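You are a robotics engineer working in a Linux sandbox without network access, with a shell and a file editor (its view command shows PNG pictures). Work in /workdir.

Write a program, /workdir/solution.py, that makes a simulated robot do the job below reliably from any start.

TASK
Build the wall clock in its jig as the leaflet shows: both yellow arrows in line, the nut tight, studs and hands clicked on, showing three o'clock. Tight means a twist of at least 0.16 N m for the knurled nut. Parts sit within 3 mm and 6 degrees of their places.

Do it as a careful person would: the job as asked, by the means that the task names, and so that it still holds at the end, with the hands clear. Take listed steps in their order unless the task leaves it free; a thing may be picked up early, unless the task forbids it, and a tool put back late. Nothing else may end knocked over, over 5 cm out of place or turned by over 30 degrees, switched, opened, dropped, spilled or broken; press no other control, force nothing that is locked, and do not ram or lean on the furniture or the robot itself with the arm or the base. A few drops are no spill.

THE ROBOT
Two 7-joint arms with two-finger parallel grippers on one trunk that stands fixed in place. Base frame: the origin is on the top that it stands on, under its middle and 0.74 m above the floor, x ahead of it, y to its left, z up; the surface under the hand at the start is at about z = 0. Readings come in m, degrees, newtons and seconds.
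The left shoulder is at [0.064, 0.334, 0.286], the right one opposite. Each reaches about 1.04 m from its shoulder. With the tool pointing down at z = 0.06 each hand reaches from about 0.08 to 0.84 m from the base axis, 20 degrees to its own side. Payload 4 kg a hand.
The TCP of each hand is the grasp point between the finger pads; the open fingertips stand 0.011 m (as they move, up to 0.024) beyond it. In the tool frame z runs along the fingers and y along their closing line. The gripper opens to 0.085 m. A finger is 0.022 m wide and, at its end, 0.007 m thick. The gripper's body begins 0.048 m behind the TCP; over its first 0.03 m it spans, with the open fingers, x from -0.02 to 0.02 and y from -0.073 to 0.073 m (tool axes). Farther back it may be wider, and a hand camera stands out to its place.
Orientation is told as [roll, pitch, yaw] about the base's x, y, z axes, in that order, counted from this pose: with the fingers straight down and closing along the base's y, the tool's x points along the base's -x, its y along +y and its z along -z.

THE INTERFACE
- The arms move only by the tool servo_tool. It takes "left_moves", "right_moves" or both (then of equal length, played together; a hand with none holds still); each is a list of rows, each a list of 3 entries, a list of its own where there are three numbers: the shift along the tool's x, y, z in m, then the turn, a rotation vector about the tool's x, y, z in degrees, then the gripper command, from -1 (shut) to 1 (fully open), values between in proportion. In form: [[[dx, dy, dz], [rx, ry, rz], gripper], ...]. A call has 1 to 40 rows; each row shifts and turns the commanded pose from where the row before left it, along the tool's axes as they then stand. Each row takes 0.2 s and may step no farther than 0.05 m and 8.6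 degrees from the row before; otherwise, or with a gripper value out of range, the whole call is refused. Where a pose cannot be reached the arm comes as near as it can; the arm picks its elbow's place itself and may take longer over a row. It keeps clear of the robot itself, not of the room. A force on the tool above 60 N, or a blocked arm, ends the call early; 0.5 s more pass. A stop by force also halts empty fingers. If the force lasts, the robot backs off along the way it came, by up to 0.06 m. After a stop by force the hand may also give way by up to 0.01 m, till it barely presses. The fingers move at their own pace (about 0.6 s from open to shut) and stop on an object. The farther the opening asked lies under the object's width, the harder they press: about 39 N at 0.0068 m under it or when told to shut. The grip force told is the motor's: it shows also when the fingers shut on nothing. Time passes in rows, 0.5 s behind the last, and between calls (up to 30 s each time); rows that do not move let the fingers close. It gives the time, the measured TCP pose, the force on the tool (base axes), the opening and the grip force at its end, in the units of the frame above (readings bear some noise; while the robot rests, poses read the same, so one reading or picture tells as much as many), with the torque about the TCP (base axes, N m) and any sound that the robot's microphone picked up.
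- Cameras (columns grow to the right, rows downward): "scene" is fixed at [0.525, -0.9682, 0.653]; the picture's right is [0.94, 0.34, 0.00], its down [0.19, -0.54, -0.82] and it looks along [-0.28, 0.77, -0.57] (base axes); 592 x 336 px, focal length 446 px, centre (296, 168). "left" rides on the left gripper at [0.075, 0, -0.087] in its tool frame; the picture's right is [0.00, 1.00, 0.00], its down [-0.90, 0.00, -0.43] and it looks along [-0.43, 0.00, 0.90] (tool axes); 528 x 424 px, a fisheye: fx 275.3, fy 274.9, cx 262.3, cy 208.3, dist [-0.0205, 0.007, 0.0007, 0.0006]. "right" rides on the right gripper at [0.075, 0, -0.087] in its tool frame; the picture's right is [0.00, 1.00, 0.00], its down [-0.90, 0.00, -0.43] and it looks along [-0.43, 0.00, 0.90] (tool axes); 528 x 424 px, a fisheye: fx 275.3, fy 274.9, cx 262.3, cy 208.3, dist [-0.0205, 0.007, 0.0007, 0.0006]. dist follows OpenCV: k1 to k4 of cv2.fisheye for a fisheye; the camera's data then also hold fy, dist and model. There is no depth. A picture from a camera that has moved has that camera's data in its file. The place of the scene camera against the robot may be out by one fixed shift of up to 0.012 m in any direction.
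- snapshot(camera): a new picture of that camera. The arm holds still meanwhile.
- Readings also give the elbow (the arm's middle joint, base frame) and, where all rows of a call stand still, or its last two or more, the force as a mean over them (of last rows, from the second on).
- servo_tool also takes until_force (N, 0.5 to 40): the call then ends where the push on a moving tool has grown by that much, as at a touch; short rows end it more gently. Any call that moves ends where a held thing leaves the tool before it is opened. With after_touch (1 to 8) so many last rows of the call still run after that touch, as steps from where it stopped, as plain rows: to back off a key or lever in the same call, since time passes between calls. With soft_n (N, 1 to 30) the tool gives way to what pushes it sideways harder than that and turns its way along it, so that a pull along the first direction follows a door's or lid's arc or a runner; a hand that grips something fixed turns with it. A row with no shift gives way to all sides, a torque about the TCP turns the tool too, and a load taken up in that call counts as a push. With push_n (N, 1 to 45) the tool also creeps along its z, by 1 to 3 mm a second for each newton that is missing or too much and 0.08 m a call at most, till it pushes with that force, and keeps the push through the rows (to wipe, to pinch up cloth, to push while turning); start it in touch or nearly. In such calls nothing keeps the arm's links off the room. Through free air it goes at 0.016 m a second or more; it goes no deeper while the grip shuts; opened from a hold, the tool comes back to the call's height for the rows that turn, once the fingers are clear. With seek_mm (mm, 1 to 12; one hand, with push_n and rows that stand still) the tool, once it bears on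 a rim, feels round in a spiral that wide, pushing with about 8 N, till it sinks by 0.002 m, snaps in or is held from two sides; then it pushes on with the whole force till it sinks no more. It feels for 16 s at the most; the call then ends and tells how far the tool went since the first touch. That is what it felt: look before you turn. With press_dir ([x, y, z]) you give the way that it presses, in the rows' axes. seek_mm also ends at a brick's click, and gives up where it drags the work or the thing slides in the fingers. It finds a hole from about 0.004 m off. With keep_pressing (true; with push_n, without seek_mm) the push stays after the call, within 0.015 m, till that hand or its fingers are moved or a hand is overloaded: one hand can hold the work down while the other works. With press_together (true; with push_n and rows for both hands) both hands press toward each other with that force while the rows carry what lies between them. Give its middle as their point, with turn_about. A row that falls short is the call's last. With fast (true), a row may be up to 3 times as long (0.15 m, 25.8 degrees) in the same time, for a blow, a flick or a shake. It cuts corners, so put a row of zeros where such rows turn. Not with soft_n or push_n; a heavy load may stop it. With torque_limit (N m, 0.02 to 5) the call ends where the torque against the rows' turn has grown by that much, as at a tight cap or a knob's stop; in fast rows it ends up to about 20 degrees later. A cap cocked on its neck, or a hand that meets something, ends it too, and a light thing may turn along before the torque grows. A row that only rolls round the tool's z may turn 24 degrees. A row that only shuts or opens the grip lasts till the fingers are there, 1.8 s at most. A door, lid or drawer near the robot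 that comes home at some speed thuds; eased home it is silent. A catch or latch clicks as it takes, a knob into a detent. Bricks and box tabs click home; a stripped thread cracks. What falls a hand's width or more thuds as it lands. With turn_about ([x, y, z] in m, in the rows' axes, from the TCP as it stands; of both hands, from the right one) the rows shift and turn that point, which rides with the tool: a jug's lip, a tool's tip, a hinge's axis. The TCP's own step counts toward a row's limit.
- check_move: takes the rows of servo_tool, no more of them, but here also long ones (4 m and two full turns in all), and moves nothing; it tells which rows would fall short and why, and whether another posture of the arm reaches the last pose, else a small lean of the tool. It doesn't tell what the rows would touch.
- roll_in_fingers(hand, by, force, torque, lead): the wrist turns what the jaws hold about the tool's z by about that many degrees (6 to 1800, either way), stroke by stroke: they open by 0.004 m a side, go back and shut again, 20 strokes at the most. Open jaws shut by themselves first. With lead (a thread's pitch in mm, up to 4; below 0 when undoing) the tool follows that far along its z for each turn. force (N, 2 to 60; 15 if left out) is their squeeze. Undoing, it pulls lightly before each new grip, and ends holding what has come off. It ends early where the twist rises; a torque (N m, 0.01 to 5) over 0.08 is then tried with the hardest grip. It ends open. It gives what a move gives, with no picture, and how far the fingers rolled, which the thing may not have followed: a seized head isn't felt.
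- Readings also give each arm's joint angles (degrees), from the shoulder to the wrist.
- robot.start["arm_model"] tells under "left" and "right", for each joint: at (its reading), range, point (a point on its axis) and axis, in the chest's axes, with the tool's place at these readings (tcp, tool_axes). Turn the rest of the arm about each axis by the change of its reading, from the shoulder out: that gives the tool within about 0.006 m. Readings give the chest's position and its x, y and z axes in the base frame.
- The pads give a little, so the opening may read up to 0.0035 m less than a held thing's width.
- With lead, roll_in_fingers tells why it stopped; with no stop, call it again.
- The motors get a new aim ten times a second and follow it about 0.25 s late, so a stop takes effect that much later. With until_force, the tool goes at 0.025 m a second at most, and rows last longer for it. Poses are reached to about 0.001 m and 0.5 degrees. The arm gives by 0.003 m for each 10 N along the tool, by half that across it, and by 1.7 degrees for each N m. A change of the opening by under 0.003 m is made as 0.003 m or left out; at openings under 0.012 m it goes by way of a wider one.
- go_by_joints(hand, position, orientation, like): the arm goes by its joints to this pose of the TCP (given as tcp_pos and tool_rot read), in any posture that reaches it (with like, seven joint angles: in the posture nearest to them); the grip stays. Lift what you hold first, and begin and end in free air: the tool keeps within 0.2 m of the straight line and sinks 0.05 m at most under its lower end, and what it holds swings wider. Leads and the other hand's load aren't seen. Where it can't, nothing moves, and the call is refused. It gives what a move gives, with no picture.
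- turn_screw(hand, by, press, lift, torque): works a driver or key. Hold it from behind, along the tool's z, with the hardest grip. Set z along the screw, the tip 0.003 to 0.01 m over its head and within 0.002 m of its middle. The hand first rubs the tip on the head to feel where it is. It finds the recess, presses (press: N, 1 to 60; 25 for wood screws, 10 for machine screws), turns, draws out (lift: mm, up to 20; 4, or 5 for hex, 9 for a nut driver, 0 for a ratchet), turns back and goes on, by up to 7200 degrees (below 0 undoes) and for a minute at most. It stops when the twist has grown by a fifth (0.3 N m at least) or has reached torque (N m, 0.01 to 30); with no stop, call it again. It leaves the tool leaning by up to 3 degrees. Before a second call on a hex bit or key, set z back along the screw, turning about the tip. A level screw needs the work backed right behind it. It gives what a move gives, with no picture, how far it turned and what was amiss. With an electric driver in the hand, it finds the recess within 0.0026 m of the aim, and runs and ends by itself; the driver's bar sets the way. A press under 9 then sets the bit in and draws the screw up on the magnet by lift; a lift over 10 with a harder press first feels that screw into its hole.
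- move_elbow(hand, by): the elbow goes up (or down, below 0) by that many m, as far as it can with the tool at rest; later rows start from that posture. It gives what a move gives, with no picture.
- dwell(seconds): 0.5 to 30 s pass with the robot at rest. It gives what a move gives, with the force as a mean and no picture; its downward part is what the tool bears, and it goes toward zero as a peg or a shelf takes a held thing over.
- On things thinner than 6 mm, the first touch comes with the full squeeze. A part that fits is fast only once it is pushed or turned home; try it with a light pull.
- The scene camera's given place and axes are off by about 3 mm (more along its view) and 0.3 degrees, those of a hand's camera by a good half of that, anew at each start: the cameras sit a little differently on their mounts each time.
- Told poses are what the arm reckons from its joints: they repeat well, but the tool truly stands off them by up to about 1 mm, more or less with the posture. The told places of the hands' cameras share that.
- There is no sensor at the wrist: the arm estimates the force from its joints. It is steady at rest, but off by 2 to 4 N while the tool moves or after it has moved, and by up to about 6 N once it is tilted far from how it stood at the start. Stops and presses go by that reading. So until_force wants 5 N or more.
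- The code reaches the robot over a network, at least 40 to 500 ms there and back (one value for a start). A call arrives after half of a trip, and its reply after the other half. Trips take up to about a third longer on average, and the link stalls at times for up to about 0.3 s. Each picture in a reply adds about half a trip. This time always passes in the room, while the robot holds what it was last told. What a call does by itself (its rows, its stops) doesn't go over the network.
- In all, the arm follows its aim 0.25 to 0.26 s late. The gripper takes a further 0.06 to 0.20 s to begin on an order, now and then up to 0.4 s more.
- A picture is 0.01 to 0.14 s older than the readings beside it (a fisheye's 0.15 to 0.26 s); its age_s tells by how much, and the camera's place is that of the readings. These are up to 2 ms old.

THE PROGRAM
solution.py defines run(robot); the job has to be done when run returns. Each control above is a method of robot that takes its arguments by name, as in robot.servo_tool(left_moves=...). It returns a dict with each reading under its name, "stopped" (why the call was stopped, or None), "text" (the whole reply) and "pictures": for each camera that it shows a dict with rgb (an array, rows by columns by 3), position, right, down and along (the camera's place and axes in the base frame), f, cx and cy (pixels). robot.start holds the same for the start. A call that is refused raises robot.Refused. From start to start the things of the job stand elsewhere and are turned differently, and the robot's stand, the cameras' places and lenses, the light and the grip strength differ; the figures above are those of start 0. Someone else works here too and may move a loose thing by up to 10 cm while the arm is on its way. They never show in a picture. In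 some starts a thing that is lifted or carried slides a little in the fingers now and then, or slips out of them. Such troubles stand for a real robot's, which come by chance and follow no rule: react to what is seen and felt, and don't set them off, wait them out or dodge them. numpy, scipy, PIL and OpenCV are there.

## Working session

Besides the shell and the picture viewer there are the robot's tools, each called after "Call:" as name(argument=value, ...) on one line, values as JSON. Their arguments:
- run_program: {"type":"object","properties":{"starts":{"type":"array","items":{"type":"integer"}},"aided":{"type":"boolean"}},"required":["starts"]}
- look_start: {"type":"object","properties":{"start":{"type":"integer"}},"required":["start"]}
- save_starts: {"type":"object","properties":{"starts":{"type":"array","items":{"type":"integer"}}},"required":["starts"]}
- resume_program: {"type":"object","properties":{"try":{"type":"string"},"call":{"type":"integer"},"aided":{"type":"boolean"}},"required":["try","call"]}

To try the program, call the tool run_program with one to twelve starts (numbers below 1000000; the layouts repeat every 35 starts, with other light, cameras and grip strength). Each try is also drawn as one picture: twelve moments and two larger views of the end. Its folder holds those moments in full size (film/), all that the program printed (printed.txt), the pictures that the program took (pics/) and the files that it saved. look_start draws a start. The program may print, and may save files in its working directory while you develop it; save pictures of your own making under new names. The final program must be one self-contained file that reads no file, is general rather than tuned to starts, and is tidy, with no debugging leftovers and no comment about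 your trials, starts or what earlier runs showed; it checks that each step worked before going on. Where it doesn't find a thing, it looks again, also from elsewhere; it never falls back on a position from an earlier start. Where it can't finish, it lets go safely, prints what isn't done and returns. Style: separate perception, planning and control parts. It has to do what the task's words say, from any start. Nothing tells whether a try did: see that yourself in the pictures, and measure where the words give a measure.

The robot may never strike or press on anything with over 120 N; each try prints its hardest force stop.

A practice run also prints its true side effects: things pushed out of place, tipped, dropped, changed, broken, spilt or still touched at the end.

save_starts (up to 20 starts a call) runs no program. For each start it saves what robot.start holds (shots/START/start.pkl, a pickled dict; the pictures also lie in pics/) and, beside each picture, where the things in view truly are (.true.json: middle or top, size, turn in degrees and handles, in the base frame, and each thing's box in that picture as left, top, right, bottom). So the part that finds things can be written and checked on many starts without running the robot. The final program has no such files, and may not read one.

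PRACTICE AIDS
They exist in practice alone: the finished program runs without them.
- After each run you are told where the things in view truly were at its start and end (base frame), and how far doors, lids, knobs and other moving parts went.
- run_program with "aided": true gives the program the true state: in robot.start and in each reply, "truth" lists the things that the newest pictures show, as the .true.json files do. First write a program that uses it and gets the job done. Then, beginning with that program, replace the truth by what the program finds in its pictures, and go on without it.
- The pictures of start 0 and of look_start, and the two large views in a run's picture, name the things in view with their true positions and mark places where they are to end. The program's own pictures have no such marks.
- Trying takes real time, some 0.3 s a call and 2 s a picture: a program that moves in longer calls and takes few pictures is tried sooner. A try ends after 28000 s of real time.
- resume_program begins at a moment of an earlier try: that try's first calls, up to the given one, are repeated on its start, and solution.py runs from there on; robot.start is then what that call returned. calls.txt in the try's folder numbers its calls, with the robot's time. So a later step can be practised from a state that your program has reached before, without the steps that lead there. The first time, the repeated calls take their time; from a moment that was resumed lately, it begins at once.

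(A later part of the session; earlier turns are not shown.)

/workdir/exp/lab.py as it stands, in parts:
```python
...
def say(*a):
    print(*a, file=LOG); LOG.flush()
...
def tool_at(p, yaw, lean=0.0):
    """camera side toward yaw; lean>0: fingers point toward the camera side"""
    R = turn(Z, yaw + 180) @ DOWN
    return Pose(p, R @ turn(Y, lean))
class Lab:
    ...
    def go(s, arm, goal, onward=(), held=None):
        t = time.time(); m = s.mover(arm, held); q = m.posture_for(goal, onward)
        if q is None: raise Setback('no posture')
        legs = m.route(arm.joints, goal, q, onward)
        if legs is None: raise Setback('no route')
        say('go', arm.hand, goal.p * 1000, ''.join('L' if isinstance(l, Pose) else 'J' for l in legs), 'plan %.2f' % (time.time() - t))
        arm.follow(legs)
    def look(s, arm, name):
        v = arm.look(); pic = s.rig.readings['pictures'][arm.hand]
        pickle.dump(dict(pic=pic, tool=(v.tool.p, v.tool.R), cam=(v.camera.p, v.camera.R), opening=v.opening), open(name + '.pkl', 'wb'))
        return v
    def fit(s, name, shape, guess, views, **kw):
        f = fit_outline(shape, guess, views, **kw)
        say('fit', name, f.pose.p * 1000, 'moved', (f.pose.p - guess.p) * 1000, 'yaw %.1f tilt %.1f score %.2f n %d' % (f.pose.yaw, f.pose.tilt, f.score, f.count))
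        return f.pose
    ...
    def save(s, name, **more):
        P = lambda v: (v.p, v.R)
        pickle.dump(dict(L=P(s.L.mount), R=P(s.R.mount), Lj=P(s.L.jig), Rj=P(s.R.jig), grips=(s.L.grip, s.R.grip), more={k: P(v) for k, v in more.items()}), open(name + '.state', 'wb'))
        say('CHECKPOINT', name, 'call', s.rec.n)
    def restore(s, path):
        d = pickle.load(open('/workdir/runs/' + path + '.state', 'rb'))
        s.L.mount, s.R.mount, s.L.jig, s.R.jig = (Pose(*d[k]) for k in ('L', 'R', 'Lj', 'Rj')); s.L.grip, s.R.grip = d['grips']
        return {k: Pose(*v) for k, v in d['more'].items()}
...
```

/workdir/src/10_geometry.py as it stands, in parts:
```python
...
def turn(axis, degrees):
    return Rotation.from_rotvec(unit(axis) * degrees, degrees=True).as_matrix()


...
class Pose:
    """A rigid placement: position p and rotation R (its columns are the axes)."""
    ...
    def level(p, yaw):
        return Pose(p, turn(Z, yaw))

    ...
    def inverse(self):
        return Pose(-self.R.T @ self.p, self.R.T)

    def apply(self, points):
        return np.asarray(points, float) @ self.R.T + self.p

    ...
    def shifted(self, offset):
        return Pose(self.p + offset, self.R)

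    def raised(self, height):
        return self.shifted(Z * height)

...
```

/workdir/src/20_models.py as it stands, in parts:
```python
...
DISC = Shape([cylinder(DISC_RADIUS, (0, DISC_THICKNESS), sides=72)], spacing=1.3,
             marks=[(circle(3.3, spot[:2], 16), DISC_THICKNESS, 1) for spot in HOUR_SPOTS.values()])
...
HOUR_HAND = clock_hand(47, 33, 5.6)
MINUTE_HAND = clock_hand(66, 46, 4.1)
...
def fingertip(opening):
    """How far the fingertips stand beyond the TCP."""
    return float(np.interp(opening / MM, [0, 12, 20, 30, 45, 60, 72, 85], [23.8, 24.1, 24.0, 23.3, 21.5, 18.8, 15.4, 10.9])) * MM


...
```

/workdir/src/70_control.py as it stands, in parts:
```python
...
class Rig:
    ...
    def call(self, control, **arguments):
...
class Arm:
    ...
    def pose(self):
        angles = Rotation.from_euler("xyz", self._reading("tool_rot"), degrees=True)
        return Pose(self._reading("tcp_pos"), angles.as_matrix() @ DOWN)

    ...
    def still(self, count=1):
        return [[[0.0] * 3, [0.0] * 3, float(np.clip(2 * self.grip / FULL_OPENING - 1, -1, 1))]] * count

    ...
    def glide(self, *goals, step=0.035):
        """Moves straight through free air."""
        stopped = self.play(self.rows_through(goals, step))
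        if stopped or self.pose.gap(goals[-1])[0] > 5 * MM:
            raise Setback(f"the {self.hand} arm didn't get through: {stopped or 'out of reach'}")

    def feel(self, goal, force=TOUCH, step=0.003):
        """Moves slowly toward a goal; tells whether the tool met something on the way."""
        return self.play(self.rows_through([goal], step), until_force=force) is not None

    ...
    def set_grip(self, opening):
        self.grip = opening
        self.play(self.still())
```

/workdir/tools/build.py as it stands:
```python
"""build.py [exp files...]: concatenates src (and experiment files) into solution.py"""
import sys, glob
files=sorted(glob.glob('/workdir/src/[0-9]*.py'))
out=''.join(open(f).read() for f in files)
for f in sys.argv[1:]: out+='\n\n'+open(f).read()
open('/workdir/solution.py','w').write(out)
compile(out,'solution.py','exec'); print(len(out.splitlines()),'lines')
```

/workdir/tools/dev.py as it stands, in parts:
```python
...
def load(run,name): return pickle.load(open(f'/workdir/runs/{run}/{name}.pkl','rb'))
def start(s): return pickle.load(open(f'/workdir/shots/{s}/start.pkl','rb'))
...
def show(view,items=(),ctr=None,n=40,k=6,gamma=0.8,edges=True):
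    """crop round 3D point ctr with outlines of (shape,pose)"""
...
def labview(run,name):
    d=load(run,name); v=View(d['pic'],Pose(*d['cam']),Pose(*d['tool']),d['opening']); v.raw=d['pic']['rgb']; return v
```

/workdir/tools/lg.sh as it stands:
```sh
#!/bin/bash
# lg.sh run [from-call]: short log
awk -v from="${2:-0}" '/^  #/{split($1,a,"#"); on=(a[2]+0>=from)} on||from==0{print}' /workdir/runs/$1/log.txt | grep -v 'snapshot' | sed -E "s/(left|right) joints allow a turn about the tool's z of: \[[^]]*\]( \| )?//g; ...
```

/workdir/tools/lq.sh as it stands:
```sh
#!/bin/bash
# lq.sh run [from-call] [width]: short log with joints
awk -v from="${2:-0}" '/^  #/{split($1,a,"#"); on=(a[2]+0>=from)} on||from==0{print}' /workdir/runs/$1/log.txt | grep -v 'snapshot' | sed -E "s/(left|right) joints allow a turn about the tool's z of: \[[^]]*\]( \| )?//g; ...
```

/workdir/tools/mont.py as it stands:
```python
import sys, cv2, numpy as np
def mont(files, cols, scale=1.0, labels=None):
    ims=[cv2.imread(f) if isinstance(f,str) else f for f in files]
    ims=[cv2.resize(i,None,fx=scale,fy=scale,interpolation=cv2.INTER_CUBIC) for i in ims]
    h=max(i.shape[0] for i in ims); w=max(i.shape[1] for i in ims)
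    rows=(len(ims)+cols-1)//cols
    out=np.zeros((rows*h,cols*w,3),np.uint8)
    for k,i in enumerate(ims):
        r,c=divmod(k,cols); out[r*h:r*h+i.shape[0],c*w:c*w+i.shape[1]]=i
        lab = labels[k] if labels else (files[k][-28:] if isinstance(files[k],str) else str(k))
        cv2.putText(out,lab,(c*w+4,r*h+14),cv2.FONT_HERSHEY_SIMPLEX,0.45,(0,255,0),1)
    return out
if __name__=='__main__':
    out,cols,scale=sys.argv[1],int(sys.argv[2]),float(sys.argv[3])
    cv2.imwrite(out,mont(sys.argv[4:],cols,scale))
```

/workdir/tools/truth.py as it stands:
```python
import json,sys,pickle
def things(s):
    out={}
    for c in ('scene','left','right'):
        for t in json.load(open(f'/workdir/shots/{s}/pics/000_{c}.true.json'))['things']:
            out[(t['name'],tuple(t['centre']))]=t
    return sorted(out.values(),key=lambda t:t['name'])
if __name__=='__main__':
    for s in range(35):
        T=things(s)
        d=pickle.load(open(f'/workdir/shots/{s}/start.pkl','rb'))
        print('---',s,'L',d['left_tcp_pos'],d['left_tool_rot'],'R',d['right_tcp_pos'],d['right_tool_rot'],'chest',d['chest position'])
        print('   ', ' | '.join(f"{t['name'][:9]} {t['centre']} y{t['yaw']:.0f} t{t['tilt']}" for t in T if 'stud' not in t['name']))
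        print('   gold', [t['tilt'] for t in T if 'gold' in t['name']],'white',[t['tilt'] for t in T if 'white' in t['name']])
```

```bash
cd /workdir; tools/lq.sh 019_start0 0 260 | sed -E 's/ M=\[[^]]*\]//';  cat > /tmp/d2.py <<'EOF'
exec(open('/workdir/tools/dev.py').read())
ims=[]
for n in ['w0','wnear0','wheld0','wover0','wdown0','wopen0','wleft0','wleft0']:
    v=labview('019_start0',n); ims.append(show(v,[],ctr=v.tool.apply([0,0,0.025]) if n[1] in 'hod' else [0.574,-0.308,0.006],n=50,k=4))
cv2.imwrite('/workdir/v/a.png',np.vstack([np.hstack(ims[:4]),np.hstack(ims[4:8])]))
EOF
python3 /tmp/d2.py
```

```text
 #1 {} t=549.7 r n=1 p=[378.4 -78. 121.1] r=[-0.3, 0.2, -44.9] F=[1.3, -0.9, 0.4] w=0.0273 g=0.0 q=[ 26 29 -17 109 12 44 86] 
go right [ 574. -308. 85.] LLL plan 0.03
 #2 {} t=552.6 r n=11 p=[ 574.4 -307.5 83.8] r=[0.2, 0.3, -44.8] F=[-0.6, -1.3, 0.6] w=0.0273 g=0.0 q=[ -7 43 -16 89 14 50 122] 
found [ 574.21 -309.83 5.99] 100.79587665430272 [0.29, 0.26, 0.35, 0.67, 0.67, 0.33, 0.25, 0.26, 0.41, 0.43, 0.46, 0.41]
go right [ 567.25 -273.33 66.97] LLL plan 0.01
 #4 {} t=555.2 r n=8 p=[ 567.5 -273.6 67.6] r=[0.1, -28.5, -79.5] F=[0.3, -2.3, 0.0] w=0.0273 g=0.1 q=[30 47 13 91 24 51 62] 
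fit near [ 574.54 -309.89 5.99] moved [ 0.33 -0.06 -0.01] yaw 108.8 tilt 90.0 score 0.68 n 68
 #6 {} t=556.3 r n=1 p=[ 570.1 -287.4 37.4] r=[0.1, -27.9, -80.3] F=[-0.6, -1.6, 1.5] w=0.0273 g=0.0 q=[28 50 13 92 25 47 62] 
 #7 {'until_force': 8} t=558.0 r n=5 p=[ 572.3 -294.3 27.1] r=[0.1, -27.9, -80.3] F=[-0.4, -1.1, 1.1] w=0.0273 g=0.0 q=[28 51 13 92 25 45 62] 
 #8 {} t=559.3 r n=1 p=[ 572.3 -294.2 27.2] r=[0.1, -27.9, -80.3] F=[-0.5, -1.2, 0.9] w=0.0123 g=38.6 q=[28 51 13 92 25 45 62] 
 #9 {} t=560.3 r n=2 p=[ 571.8 -294.3 87.6] r=[0.1, -27.8, -80.3] F=[1.7, -2.2, 0.2] w=0.0123 g=39.4 q=[28 45 13 91 23 52 66] 
fit held [ 575. -310.77 66.3 ] moved [ 0.49 -0.91 -0.05] yaw -80.7 tilt 81.0 score 0.84 n 35
 tilt in hand 8.877037018071363
options [(1.03, 280), (1.12, 260), (1.45, 240), (1.92, 300)]
go right [ 577.63 -328.9 52.34] LLL plan 0.02
 #11 {} t=564.1 r n=14 p=[ 577.5 -329.6 52.6] r=[-0.2, 62.1, -80.3] F=[1.0, -2.9, -1.4] w=0.0123 g=38.8 q=[-38 76 -31 61 -21 83 130] 
 #13 {} t=565.2 r n=1 p=[ 578.8 -328.9 28.3] r=[-0.3, 62.1, -80.4] F=[2.1, -1.6, 0.6] w=0.0123 g=39.2 q=[-38 79 -30 60 -20 82 130] 
 #14 {'until_force': 5} t=568.0 r n=10 p=[ 577.4 -329.1 21.8] r=[0.5, 62.2, -79.6] F=[1.2, -1.3, 1.1] w=0.0123 g=39.0 q=[-38 80 -30 60 -20 81 131] STOP10
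stud at [-0.21 -0.17 -0.5 ]
 #16 {} t=569.4 r n=1 p=[ 577.3 -329.1 21.7] r=[0.5, 62.2, -79.6] F=[1.0, -1.5, 0.3] w=0.0279 g=0.1 q=[-38 80 -30 60 -20 81 131] 
 #18 {} t=570.7 r n=2 p=[ 580.4 -345.7 61. ] r=[0.5, 62.1, -79.7] F=[0.7, -3.7, -1.8] w=0.0279 g=0.0 q=[-39 76 -31 59 -20 85 129] 
SETBACK no route
```

View /workdir/v/a.png

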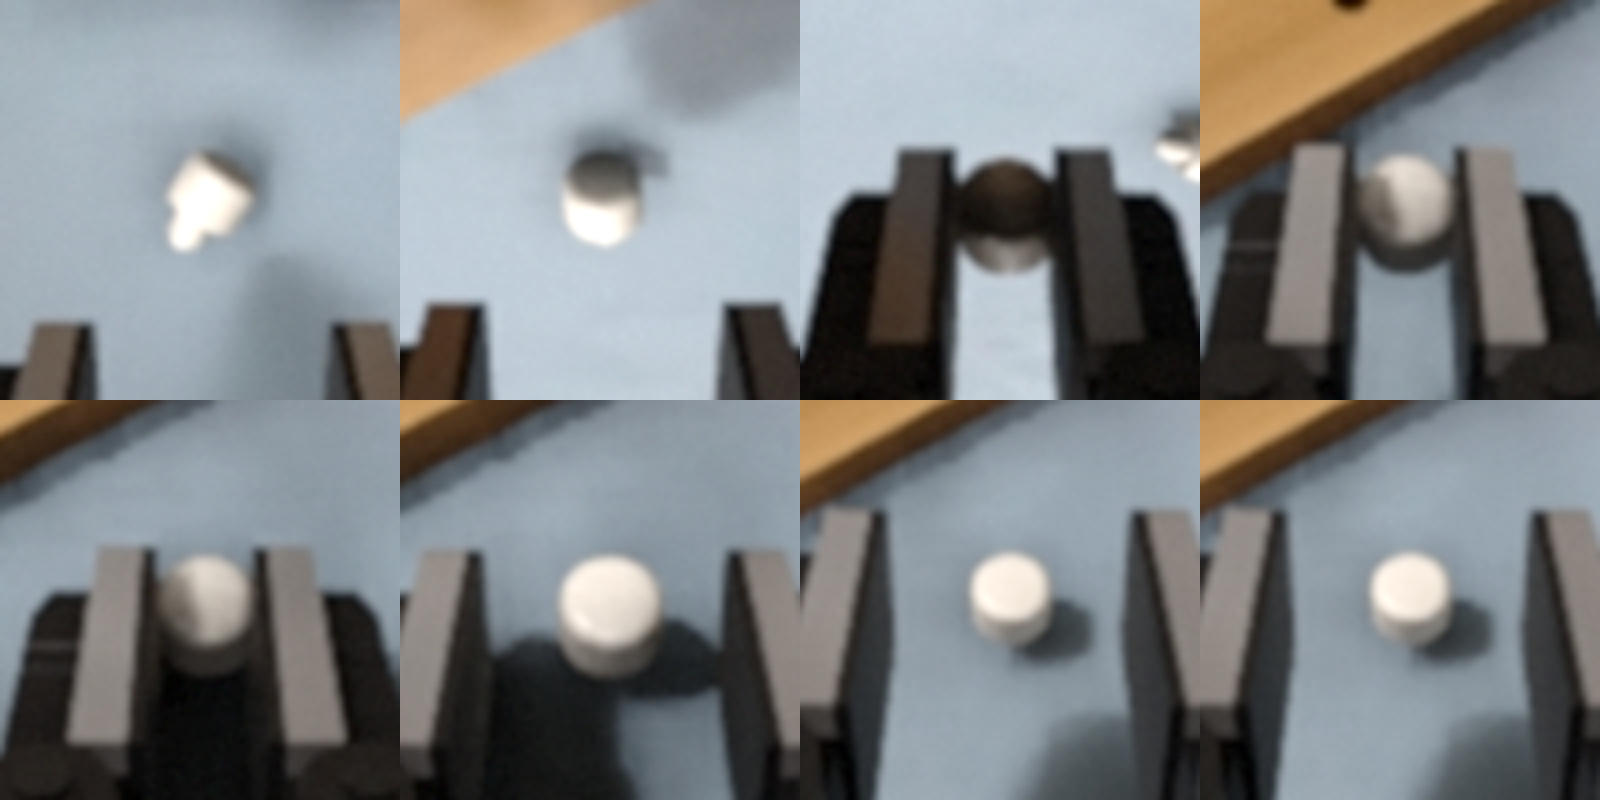

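View /workdir/runs/019_start0/film.png

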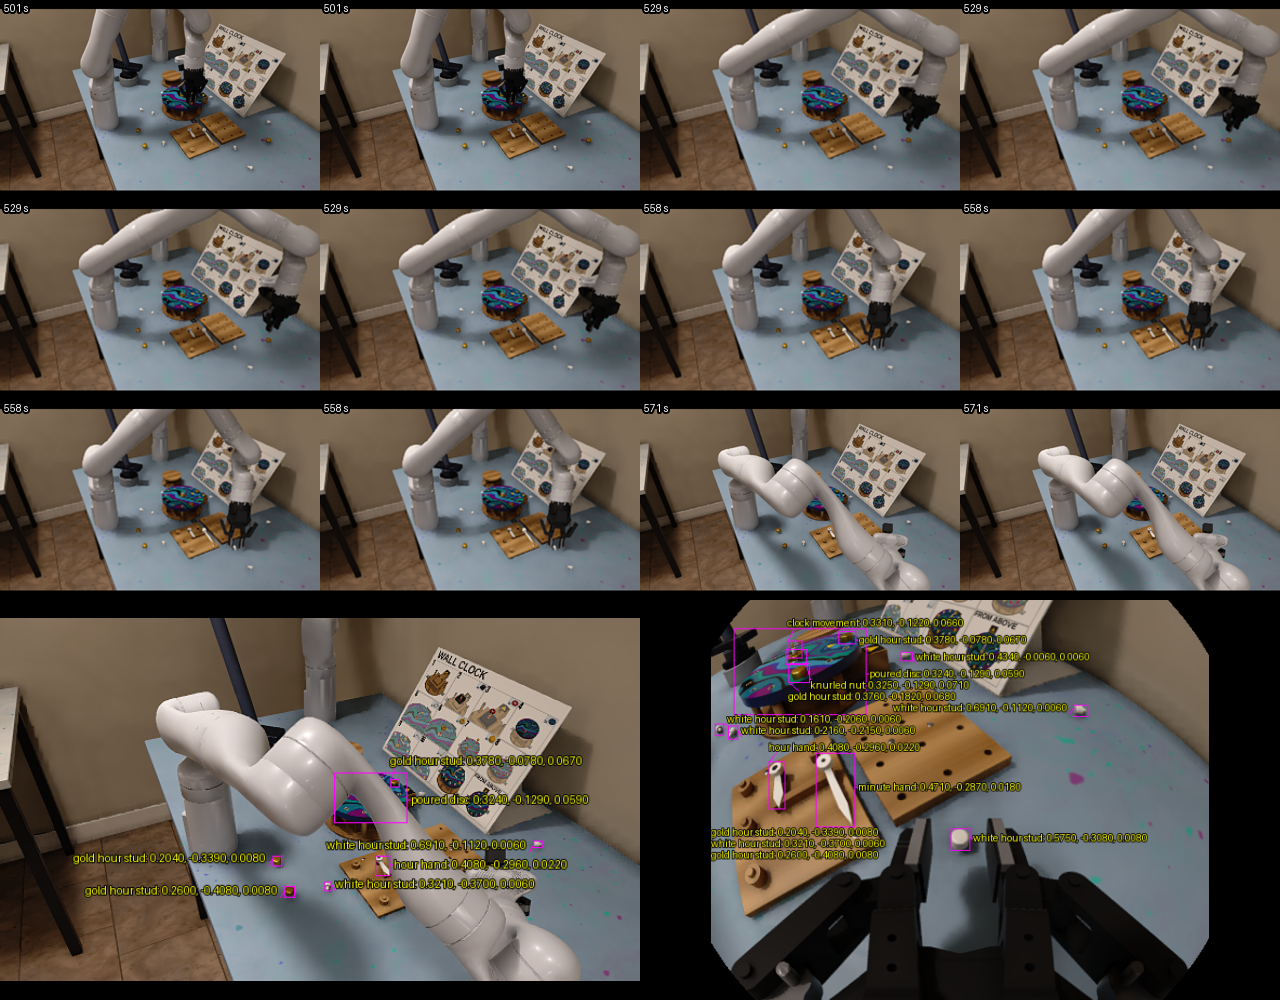

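```bash
cd /workdir
cat > exp/a11.py <<'EOF'
def run(robot):
    b = Lab(robot); L, R = b.L, b.R
    st = b.restore('018_start0/gold'); D = st['D']; b.fix['disc'] = (DISC, D); R.grip = 0.028
    try:
        for name, shape, hub, yaw, top, hour, cam in (('hour', HOUR_HAND, Pose.level([0.408, -0.296, 0.018], -51).apply([-0.020, 0, 0]), -51, 0.0835, 3, 180),
                                                ('minute', MINUTE_HAND, Pose.level([0.471, -0.287, 0.018], -45).apply([-0.0295, 0, 0]), -45, 0.091, 12, 0)):
            b.go(R, tool_at(hub + Z * 0.08, yaw + cam)); R.set_grip(0.035); v = b.look(R, name + 'seen')
            guess = Pose.level(hub, yaw)
            if name == 'minute': guess = Pose(hub, guess.R @ turn(Y, 11))
            P = b.fit(name, shape, guess, [v], shift=(5, 5, 1), swing=(2, 2, 10), reaches=(10, 6, 4, 3, 2, 1.5, 1.5))
            G = tool_at([0, 0, 0.001 + fingertip(0.014)], cam); T = P @ G
            R.set_grip(0.026); R.glide(T.shifted(-T.axis * 0.015)); R.feel(T, 8); R.set_grip(0.0); grasp = R.pose.inverse() @ P; grasp.p[1] = 0
            R.glide(R.pose.shifted(-T.axis * 0.03)); R.glide(R.pose.raised(0.04))
            def seat(z): return Pose.level(D.p * [1, 1, 0] + Z * z, D.yaw - 30 * hour) @ grasp.inverse()
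            b.go(R, seat(0.108)); v = b.look(R, name + 'over')
            held = b.fit(name + ' held', shape, R.pose @ grasp, [v], shift=(2, 0.5, 0.3), swing=(1, 2, 8), axes=R.pose.R, reaches=(6, 4, 3, 2, 1.5, 1.5)); grasp = R.pose.inverse() @ held
            D = b.fit('disc', DISC, D, [v], shift=(3, 3, 0.1), swing=(.1, .1, 3), screens=[(shape, held)])
            R.glide(seat(0.094)); b.look(R, name + 'low')
            b.save(name, D=D, grasp=grasp)
            def where(): say('   hub', ((R.pose @ grasp).p - D.p * [1, 1, 0]) * 1000, 'F', R.force)
            if name == 'hour': R.feel(seat(top + 0.002)); where()
            b.rig.call('servo_tool', right_moves=R.still(2), push_n=15, seek_mm=3); where(); b.look(R, name + 'sought')
            R.feel(R.pose.raised(-0.008), 15, step=0.001); where()
            R.set_grip(0.028); R.glide(R.pose.raised(0.035)); v = b.look(R, name + 'on')
            b.fit(name + ' on', shape, Pose.level(D.p * [1, 1, 0] + Z * (top - 0.007), D.yaw - 30 * hour), [v], shift=(.5, .5, 3), swing=(1, 1, 8))
        R.glide(R.pose.raised(0.05))
    except Setback as e:
        say('SETBACK', e)
EOF
python3 tools/build.py exp/lab.py exp/a11.py; python3 tools/fake.py 0 014_start0 019_start0; grep -v '^  ' /tmp/dry/log.txt | cut -c1-150 | grep -E 'go|opt|SET'
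```

```text
1014 lines
go right [ 395.41 -280.46   98.  ] LLL plan 0.02
go right [ 324.2  -129.1   133.08] LLL plan 0.01
go right [ 450.14 -266.14   98.  ] LLL plan 0.03
go right [ 324.37 -129.13  133.08] LLL plan 0.02
```

Call:
resume_program(try="runs/019_start0", call=264, aided=true)

```text
start 0: the program ran to its end; ended at 635 s after 40 calls; force stops 0; side effects: none; picture: runs/020_start0/film.png
truly, at the start (base frame, m): clock movement middle [0.059, -0.157, 0.026], turned -17.0 degrees; rubber washer middle [0.356, -0.302, 0.019], turned -45.0 degrees; poured disc middle [0.214, 0.066, 0.057], turned -20.0 degrees; steel washer middle [0.392, -0.339, 0.019], turned -45.0 degrees; knurled nut middle [0.467, -0.342, 0.012], turned 41.0 degrees; hour hand middle [0.408, -0.296, 0.022], turned -51.0 degrees; minute hand middle [0.471, -0.287, 0.018], turned -135.0 degrees; gold hour stud middle [0.26, -0.408, 0.008], turned -149.0 degrees; white hour stud middle [0.216, -0.215, 0.006], turned -86.0 degrees; white hour stud middle [0.629, -0.381, 0.006], turned 169.0 degrees; gold hour stud middle [0.204, -0.339, 0.008], turned 172.0 degrees; white hour stud middle [0.434, -0.006, 0.006], turned 36.0 degrees; white hour stud middle [0.321, -0.37, 0.006], turned -72.0 degrees; gold hour stud middle [0.687, -0.23, 0.008], turned -142.0 degrees; white hour stud middle [0.691, -0.112, 0.006], turned 11.0 degrees; white hour stud middle [0.574, -0.308, 0.006], turned -75.0 degrees
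truly, at the end (base frame, m): poured disc middle [0.323, -0.13, 0.059], turned -46.0 degrees; knurled nut middle [0.324, -0.13, 0.071], turned 21.0 degrees; hour hand middle [0.338, -0.143, 0.08], turned -44.0 degrees; minute hand middle [0.345, -0.109, 0.088], turned -45.0 degrees; gold hour stud middle [0.26, -0.408, 0.008], turned -149.0 degrees; white hour stud middle [0.216, -0.215, 0.006], turned -86.0 degrees; white hour stud middle [0.629, -0.381, 0.006], turned 169.0 degrees; gold hour stud middle [0.204, -0.339, 0.008], turned 172.0 degrees; white hour stud middle [0.434, -0.006, 0.006], turned 36.0 degrees; white hour stud middle [0.321, -0.37, 0.006], turned -72.0 degrees; gold hour stud middle [0.377, -0.078, 0.067], turned -143.0 degrees; white hour stud middle [0.691, -0.112, 0.006], turned 11.0 degrees; white hour stud middle [0.575, -0.308, 0.008], turned -77.0 degrees; gold hour stud middle [0.375, -0.183, 0.067], turned 53.0 degrees; white hour stud middle [0.204, -0.048, 0.006], turned -15.0 degrees; clock leaflet middle [0.507, 0.105, 0.133], turned -45.0 degrees
```

```bash
cd /workdir; tools/lg.sh 020_start0 0 300 | sed -E 's/ M=\[[^]]*\]//';  cat > /tmp/d2.py <<'EOF'
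exec(open('/workdir/tools/dev.py').read())
ims=[]
for n in [a+b for a in ('hour','minute') for b in ('seen','over','low','sought','on')]:
    v=labview('020_start0',n); ims.append(show(v,[],ctr=v.tool.apply([0.01,0,0.025 if n[-2:] not in('en','on') else 0.06]),n=80,k=2))
cv2.imwrite('/workdir/v/a.png',np.vstack([np.hstack(ims[:5]),np.hstack(ims[5:])]))
EOF
python3 /tmp/d2.py
```

```text
go right [ 395.41 -280.46 98. ] LLL plan 0.02
 #1 {} t=573.8 r n=11 p=[ 395.3 -280.5 97.6] r=[0.1, -0.2, -50.9] F=[0.0, -1.7, -0.1] w=0.0279 g=0.0 
 #2 {} t=574.9 r n=1 p=[ 395.8 -280.3 97.8] r=[0.1, -0.2, -50.8] F=[0.2, -1.6, 0.4] w=0.0348 g=0.1 
fit hour [ 396.33 -280.83 18.36] moved [ 0.91 -0.37 0.36] yaw -50.6 tilt 0.6 score 0.82 n 84
 #4 {} t=576.2 r n=1 p=[ 395.8 -280.3 97.7] r=[0.0, -0.2, -50.8] F=[0.1, -1.7, 0.4] w=0.0261 g=0.0 
 #5 {} t=577.3 r n=2 p=[ 395.1 -280.4 58.2] r=[-0.1, -0.2, -50.8] F=[-0.1, -3.5, 0.2] w=0.0261 g=0.0 
 #6 {'until_force': 8} t=578.9 r n=5 p=[ 396.8 -281. 42.9] r=[0.3, -0.8, -50.8] F=[-0.1, -1.1, 1.0] w=0.0261 g=0.2 
 #7 {} t=580.2 r n=1 p=[ 396.9 -281. 43.1] r=[0.3, -0.8, -50.8] F=[-0.1, -1.1, 1.1] w=0.0144 g=38.6 
 #8 {} t=581.1 r n=1 p=[ 396.2 -280.2 73.7] r=[0.3, -0.9, -50.8] F=[-0.2, -0.9, -0.5] w=0.0144 g=38.7 
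 #9 {} t=582.1 r n=2 p=[ 396.7 -280.6 113.3] r=[0.3, -0.8, -50.8] F=[-0.2, -1.9, -0.4] w=0.0144 g=39.3 
go right [ 324.66 -129.68 132.73] LLL plan 0.02
 #10 {} t=584.2 r n=7 p=[ 323. -129.6 132.4] r=[0.0, -0.5, -45.6] F=[-0.3, -1.4, 0.5] w=0.0144 g=38.7 
fit hour held [ 322.47 -128.53 107.62] moved [-0.09 0.62 -0.04] yaw -47.6 tilt 0.6 score 0.72 n 22
fit disc [ 324.99 -128.87 51.96] moved [ 0.79 0.22 -0.01] yaw 44.7 tilt 0.2 score 0.74 n 438
 #12 {} t=585.3 r n=1 p=[ 326.6 -130.4 118.6] r=[0.3, 0.1, -43.2] F=[1.0, -1.3, -0.4] w=0.0144 g=38.6 
CHECKPOINT hour call 13
 #14 {'until_force': 6.0} t=586.9 r n=3 p=[ 325. -130.4 110. ] r=[0.2, 0.1, -43.2] F=[0.1, -1.7, -1.0] w=0.0144 g=39.0 
 hub [-0.69 -0.24 85.24] F [ 0.1 -1.7 -1. ]
 #15 {'push_n': 15, 'seek_mm': 3} t=595.4 r n=2 p=[ 323.9 -129.4 101.1] r=[0.6, -0.9, -43.2] F=[1.6, -1.0, 0.5] w=0.0144 g=38.8 stopped in row 2 (right hand): it sank and bears again, or is held from two sides; the commanded pose is now the measured one
 TEXT the right tool went since the first touch: [-0.0022, 0.0004, -0.0011] | heard: snap | stopped in row 2 (right hand): it sank and bears again, or is held from two sides; the commanded pose is now the measured one
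 hub [-1.36 0.59 76.32] F [ 1.6 -1. 0.5]
 #17 {'until_force': 15} t=597.8 r n=9 p=[ 323.9 -129.4 101.1] r=[0.6, -1.0, -43.2] F=[1.2, -1.2, 0.5] w=0.0144 g=38.7 STOP8
 hub [-1.33 0.56 76.32] F [ 1.2 -1.2 0.5]
 #18 {} t=598.9 r n=1 p=[ 323.9 -129.4 101. ] r=[0.6, -1.0, -43.2] F=[1.2, -1.3, -0.2] w=0.0279 g=0.1 
 #19 {} t=600.0 r n=2 p=[ 324. -129.5 136.1] r=[0.7, -1.0, -43.2] F=[0.9, -1.1, -0.3] w=0.0279 g=0.0 
fit hour on [ 324.13 -129.14 75.35] moved [-0.86 -0.27 -1.15] yaw -44.6 tilt 0.8 score 0.76 n 83
go right [ 450.14 -266.14 98. ] LJL plan 0.04
 #21 go_by_joints {} t=608.1 r n=0 p=[ 450.4 -266.4 97.6] r=[-0.2, -0.1, 135.0] F=[0.1, -1.0, 1.5] w=0.0279 g=0.0 
 #22 {} t=609.2 r n=1 p=[ 450.4 -266.4 98.3] r=[-0.2, -0.1, 135.0] F=[0.5, -1.1, 0.9] w=0.0351 g=0.1 
fit minute [ 450.09 -266.8 19.56] moved [-0.05 -0.66 1.56] yaw -45.1 tilt 8.9 score 0.88 n 110
 #24 {} t=610.5 r n=1 p=[ 450.3 -266.4 98.2] r=[-0.2, -0.1, 135.0] F=[0.6, -1.1, 0.9] w=0.0261 g=0.1 
 #25 {} t=611.6 r n=2 p=[ 454.4 -271. 59. ] r=[0.2, -8.9, 134.6] F=[-0.4, -2.4, -1.1] w=0.0261 g=0.0 
 #26 {'until_force': 8} t=613.2 r n=5 p=[ 453. -269. 43.5] r=[-0.3, -8.6, 135.2] F=[0.5, -1.6, 0.6] w=0.0261 g=0.0 
 #27 {} t=614.3 r n=1 p=[ 452.8 -269.1 43.7] r=[-0.3, -8.6, 135.2] F=[0.5, -1.8, 0.6] w=0.0144 g=38.8 
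 #28 {} t=615.2 r n=1 p=[ 455.6 -272.9 74.1] r=[-0.4, -8.5, 135.2] F=[1.2, -0.7, -0.4] w=0.0144 g=39.0 
 #29 {} t=616.2 r n=2 p=[ 456.2 -272.3 113.8] r=[-0.3, -8.6, 135.2] F=[0.9, -1.1, -0.1] w=0.0144 g=38.5 
go right [ 324.88 -129.06 132.39] LLL plan 0.02
 #30 {} t=619.7 r n=14 p=[ 324.3 -129.6 132.7] r=[-0.4, 0.2, -135.1] F=[-0.2, -2.0, 1.8] w=0.0144 g=38.6 
fit minute held [ 324.33 -129.56 108.49] moved [ 0.02 -0.21 0.18] yaw 43.1 tilt 0.6 score 0.72 n 96
fit disc [ 322.95 -128.41 52.07] moved [-2.04 0.46 0.1 ] yaw 44.4 tilt 0.1 score 0.72 n 438
 #32 {} t=621.0 r n=1 p=[ 322.4 -128.4 118.3] r=[0.3, 0.4, -133.5] F=[1.2, -1.9, 0.5] w=0.0144 g=38.8 
CHECKPOINT minute call 33
 #34 {'push_n': 15, 'seek_mm': 3} t=629.1 r n=2 p=[ 323.3 -130.2 108. ] r=[0.6, 2.2, -133.6] F=[1.1, -2.5, 0.8] w=0.0144 g=38.2 stopped in row 2 (right hand): it sank and bears again, or is held from two sides; the commanded pose is now the measured one
 TEXT the right tool went since the first touch: [0.0002, -0.0016, -0.001] | heard: snap | stopped in row 2 (right hand): it sank and bears again, or is held from two sides; the commanded pose is now the measured one
 hub [ 1.27 -1.42 83.81] F [ 1.1 -2.5 0.8]
 #36 {'until_force': 15} t=631.4 r n=8 p=[ 323.3 -130.2 108. ] r=[0.6, 2.2, -133.6] F=[1.0, -2.5, 0.6] w=0.0144 g=39.3 STOP7
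 hub [ 1.27 -1.42 83.81] F [ 1. -2.5 0.6]
 #37 {} t=632.5 r n=1 p=[ 323.3 -130.2 107.9] r=[0.6, 2.2, -133.6] F=[0.8, -2.5, -0.1] w=0.0285 g=0.1 
 #38 {} t=633.6 r n=2 p=[ 322.8 -130.2 143.6] r=[0.6, 2.3, -133.6] F=[2.0, -2.1, -0.1] w=0.0285 g=0.1 
fit minute on [ 324.44 -129.18 84.9 ] moved [ 1.49 -0.77 0.9 ] yaw 44.5 tilt 0.4 score 0.76 n 111
 #40 {} t=634.9 r n=2 p=[ 322.7 -130.5 193. ] r=[0.6, 2.3, -133.6] F=[0.2, -2.3, 0.3] w=0.0285 g=0.1 
```

View /workdir/v/a.png

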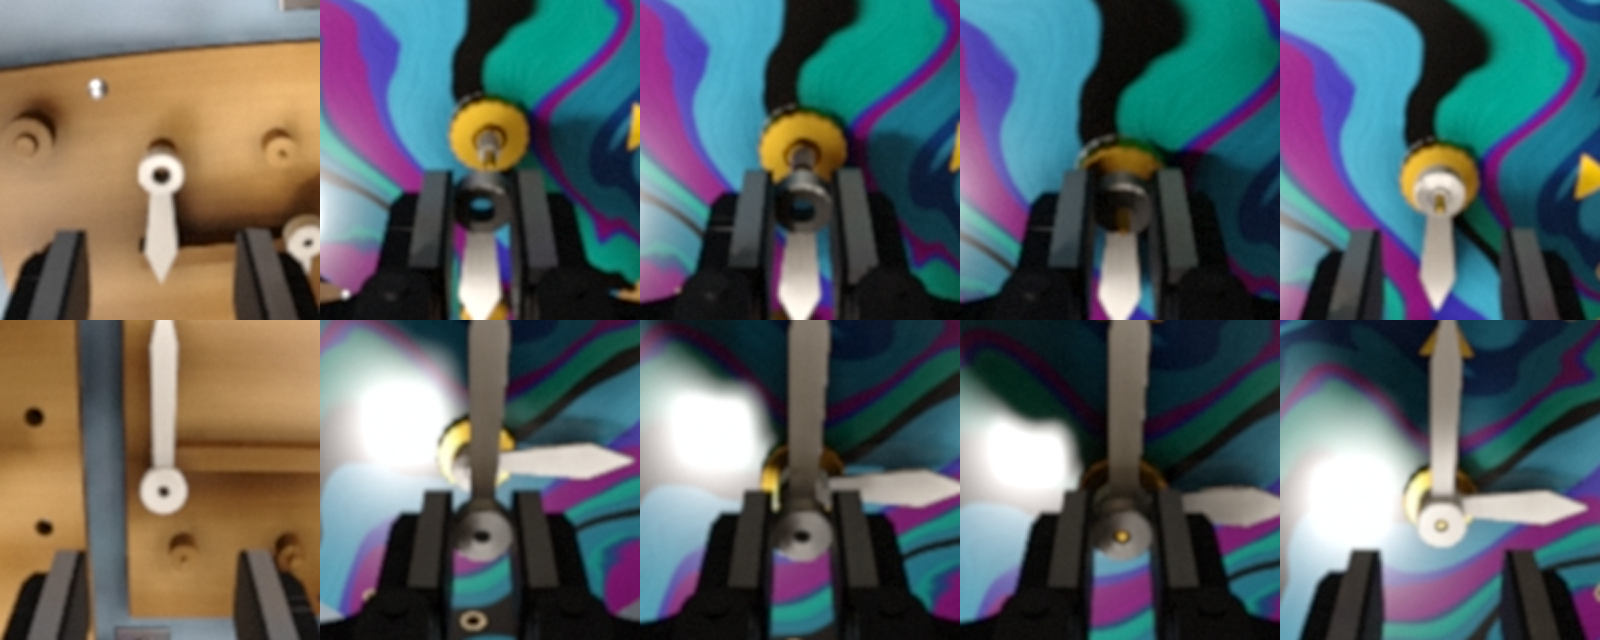

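```bash
cd /workdir
python3 - <<'EOF'
import sys,json,pickle; sys.path.insert(0,'tools')
from truth import things
for s in (0,1,2,4,9,11,20):
    d=pickle.load(open(f'shots/{s}/start.pkl','rb')); print(s,d['left_tcp_pos'],d['left_tool_rot'],d['right_tcp_pos'],d['right_tool_rot'],d['pictures']['scene']['position'])
for s in range(35):
    T=things(s); print(s,' '.join(f"{t['name'][:3]}{'H' if 'hand' in t['name'] else ''} z{t['centre'][2]*1000:.0f} t{t['tilt']}" for t in T if t['name'][:3] in('hou','min','ste','knu','rub')))
print(things(1)[-1])
EOF
python3 - <<'EOF'
import cv2,numpy as np
rows=[]
for s in (1,9):
    rows.append(np.hstack([cv2.copyMakeBorder(cv2.imread(f'/workdir/shots/{s}/pics/000_scene.png'),0,88,0,0,0)]+[cv2.imread(f'/workdir/shots/{s}/pics/000_{c}.png') for c in('left','right')]))
cv2.imwrite('/workdir/v/a.png',np.vstack(rows))
EOF
```

```text
0 [0.4577, -0.0437, 0.3662] [0.0, 0.0, 0.0] [0.3839, -0.5063, 0.3489] [0.0, 0.0, -0.1] [ 0.525  -0.9682  0.653 ]
1 [0.4562, -0.0587, 0.3657] [0.0, 0.0, 0.0] [0.4352, -0.6142, 0.2763] [-0.1, -0.1, 0.0] [ 0.2236 -1.1873  0.4189]
2 [0.4568, -0.0521, 0.3661] [0.0, 0.0, 0.0] [0.3711, -0.4535, 0.3334] [0.0, 0.1, -0.1] [-0.17   -0.1137  1.0291]
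4 [0.4586, -0.0325, 0.3657] [0.0, 0.0, 0.0] [0.4141, -0.5152, 0.3515] [0.0, 0.0, 0.0] [-0.2505 -0.0956  0.9063]
9 [0.4441, 0.4427, 0.2893] [0.0, 0.0, 0.0] [0.3736, -0.0359, 0.3639] [0.0, 0.1, 0.0] [-0.2222 -0.3903  0.7921]
11 [0.4721, 0.4135, 0.3448] [0.1, -0.1, -0.1] [0.4533, -0.0747, 0.3568] [0.0, 0.0, 0.0] [-0.3909 -0.4413  0.6253]
20 [0.4601, -0.0088, 0.3666] [0.1, -0.2, -0.1] [0.4315, -0.6241, 0.3095] [0.1, 0.0, 0.1] [-0.0301 -0.093   1.063 ]
0 houH z22 t0 knu z12 t0 minH z18 t11 rub z19 t0 ste z19 t0
1 houH z22 t0 knu z12 t0 minH z19 t11 rub z19 t0 ste z19 t0
2 houH z22 t0 knu z12 t0 minH z18 t11 rub z19 t0 ste z19 t0
3 houH z22 t0 knu z12 t0 minH z28 t27 rub z19 t0 ste z14 t29
4 houH z22 t0 knu z22 t0 minH z22 t0 rub z19 t0 ste z19 t0
5 houH z22 t0 knu z22 t0 minH z26 t25 rub z19 t0 ste z14 t31
6 houH z22 t0 knu z12 t0 minH z20 t90 rub z19 t0 ste z19 t0
7 houH z22 t0 knu z17 t33 minH z22 t0 rub z19 t0 ste z19 t0
8 houH z21 t22 knu z12 t0 minH z22 t0 rub z19 t0 ste z19 t0
9 houH z22 t0 knu z12 t0 minH z12 t0 rub z19 t0 ste z19 t0
10 houH z22 t0 knu z12 t0 minH z19 t11 rub z19 t0 ste z19 t0
11 houH z21 t21 knu z12 t0 minH z22 t0 rub z19 t0 ste z15 t33
12 houH z22 t0 knu z12 t0 minH z27 t25 rub z19 t0 ste z19 t0
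13 houH z22 t0 knu z22 t0 minH z22 t0 rub z19 t0 ste z19 t0
14 houH z22 t0 knu z22 t0 minH z26 t23 rub z19 t0 ste z19 t0
15 houH z21 t21 knu z12 t0 minH z20 t42 rub z19 t0 ste z19 t0
16 houH z22 t23 knu z22 t0 minH z21 t15 rub z19 t0 ste z19 t0
17 houH z22 t0 knu z12 t0 minH z24 t21 rub z19 t0 ste z19 t0
18 houH z21 t21 knu z17 t29 minH z22 t0 rub z19 t0 ste z19 t0
19 houH z22 t0 knu z12 t0 minH z22 t0 rub z19 t0 ste z19 t0
20 houH z20 t51 knu z12 t0 minH z13 t90 rub z19 t0 ste z19 t0
21 houH z22 t0 knu z12 t0 minH z28 t27 rub z19 t0 ste z19 t0
22 houH z22 t0 knu z12 t0 minH z19 t11 rub z19 t0 ste z19 t0
23 houH z22 t0 knu z12 t0 minH z12 t0 rub z19 t0 ste z19 t0
24 houH z22 t0 knu z12 t0 minH z22 t0 rub z19 t0 ste z19 t0
25 houH z22 t0 knu z12 t0 minH z22 t0 rub z19 t0 ste z19 t0
26 houH z22 t0 knu z22 t0 minH z25 t22 rub z19 t0 ste z19 t0
27 houH z21 t22 knu z12 t0 minH z22 t0 rub z19 t0 ste z19 t0
28 houH z22 t0 knu z22 t0 minH z22 t0 rub z19 t0 ste z19 t0
29 houH z22 t0 knu z12 t0 minH z24 t20 rub z19 t0 ste z19 t0
30 houH z22 t0 knu z12 t0 minH z12 t0 rub z19 t0 ste z19 t0
31 houH z22 t0 knu z22 t0 minH z26 t24 rub z19 t0 ste z19 t0
32 houH z21 t21 knu z12 t0 minH z22 t0 rub z19 t0 ste z19 t0
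33 houH z19 t16 knu z22 t0 minH z26 t23 rub z19 t0 ste z19 t0
34 houH z22 t0 knu z12 t0 minH z26 t25 rub z19 t0 ste z19 t0
{'name': 'white hour stud', 'centre': [0.352, 0.012, 0.006], 'size': [0.012, 0.012, 0.016], 'yaw': -167.0, 'tilt': 90, 'foot_top_z': [0.0, 0.012], 'box': [551, 127, 558, 138]}
```

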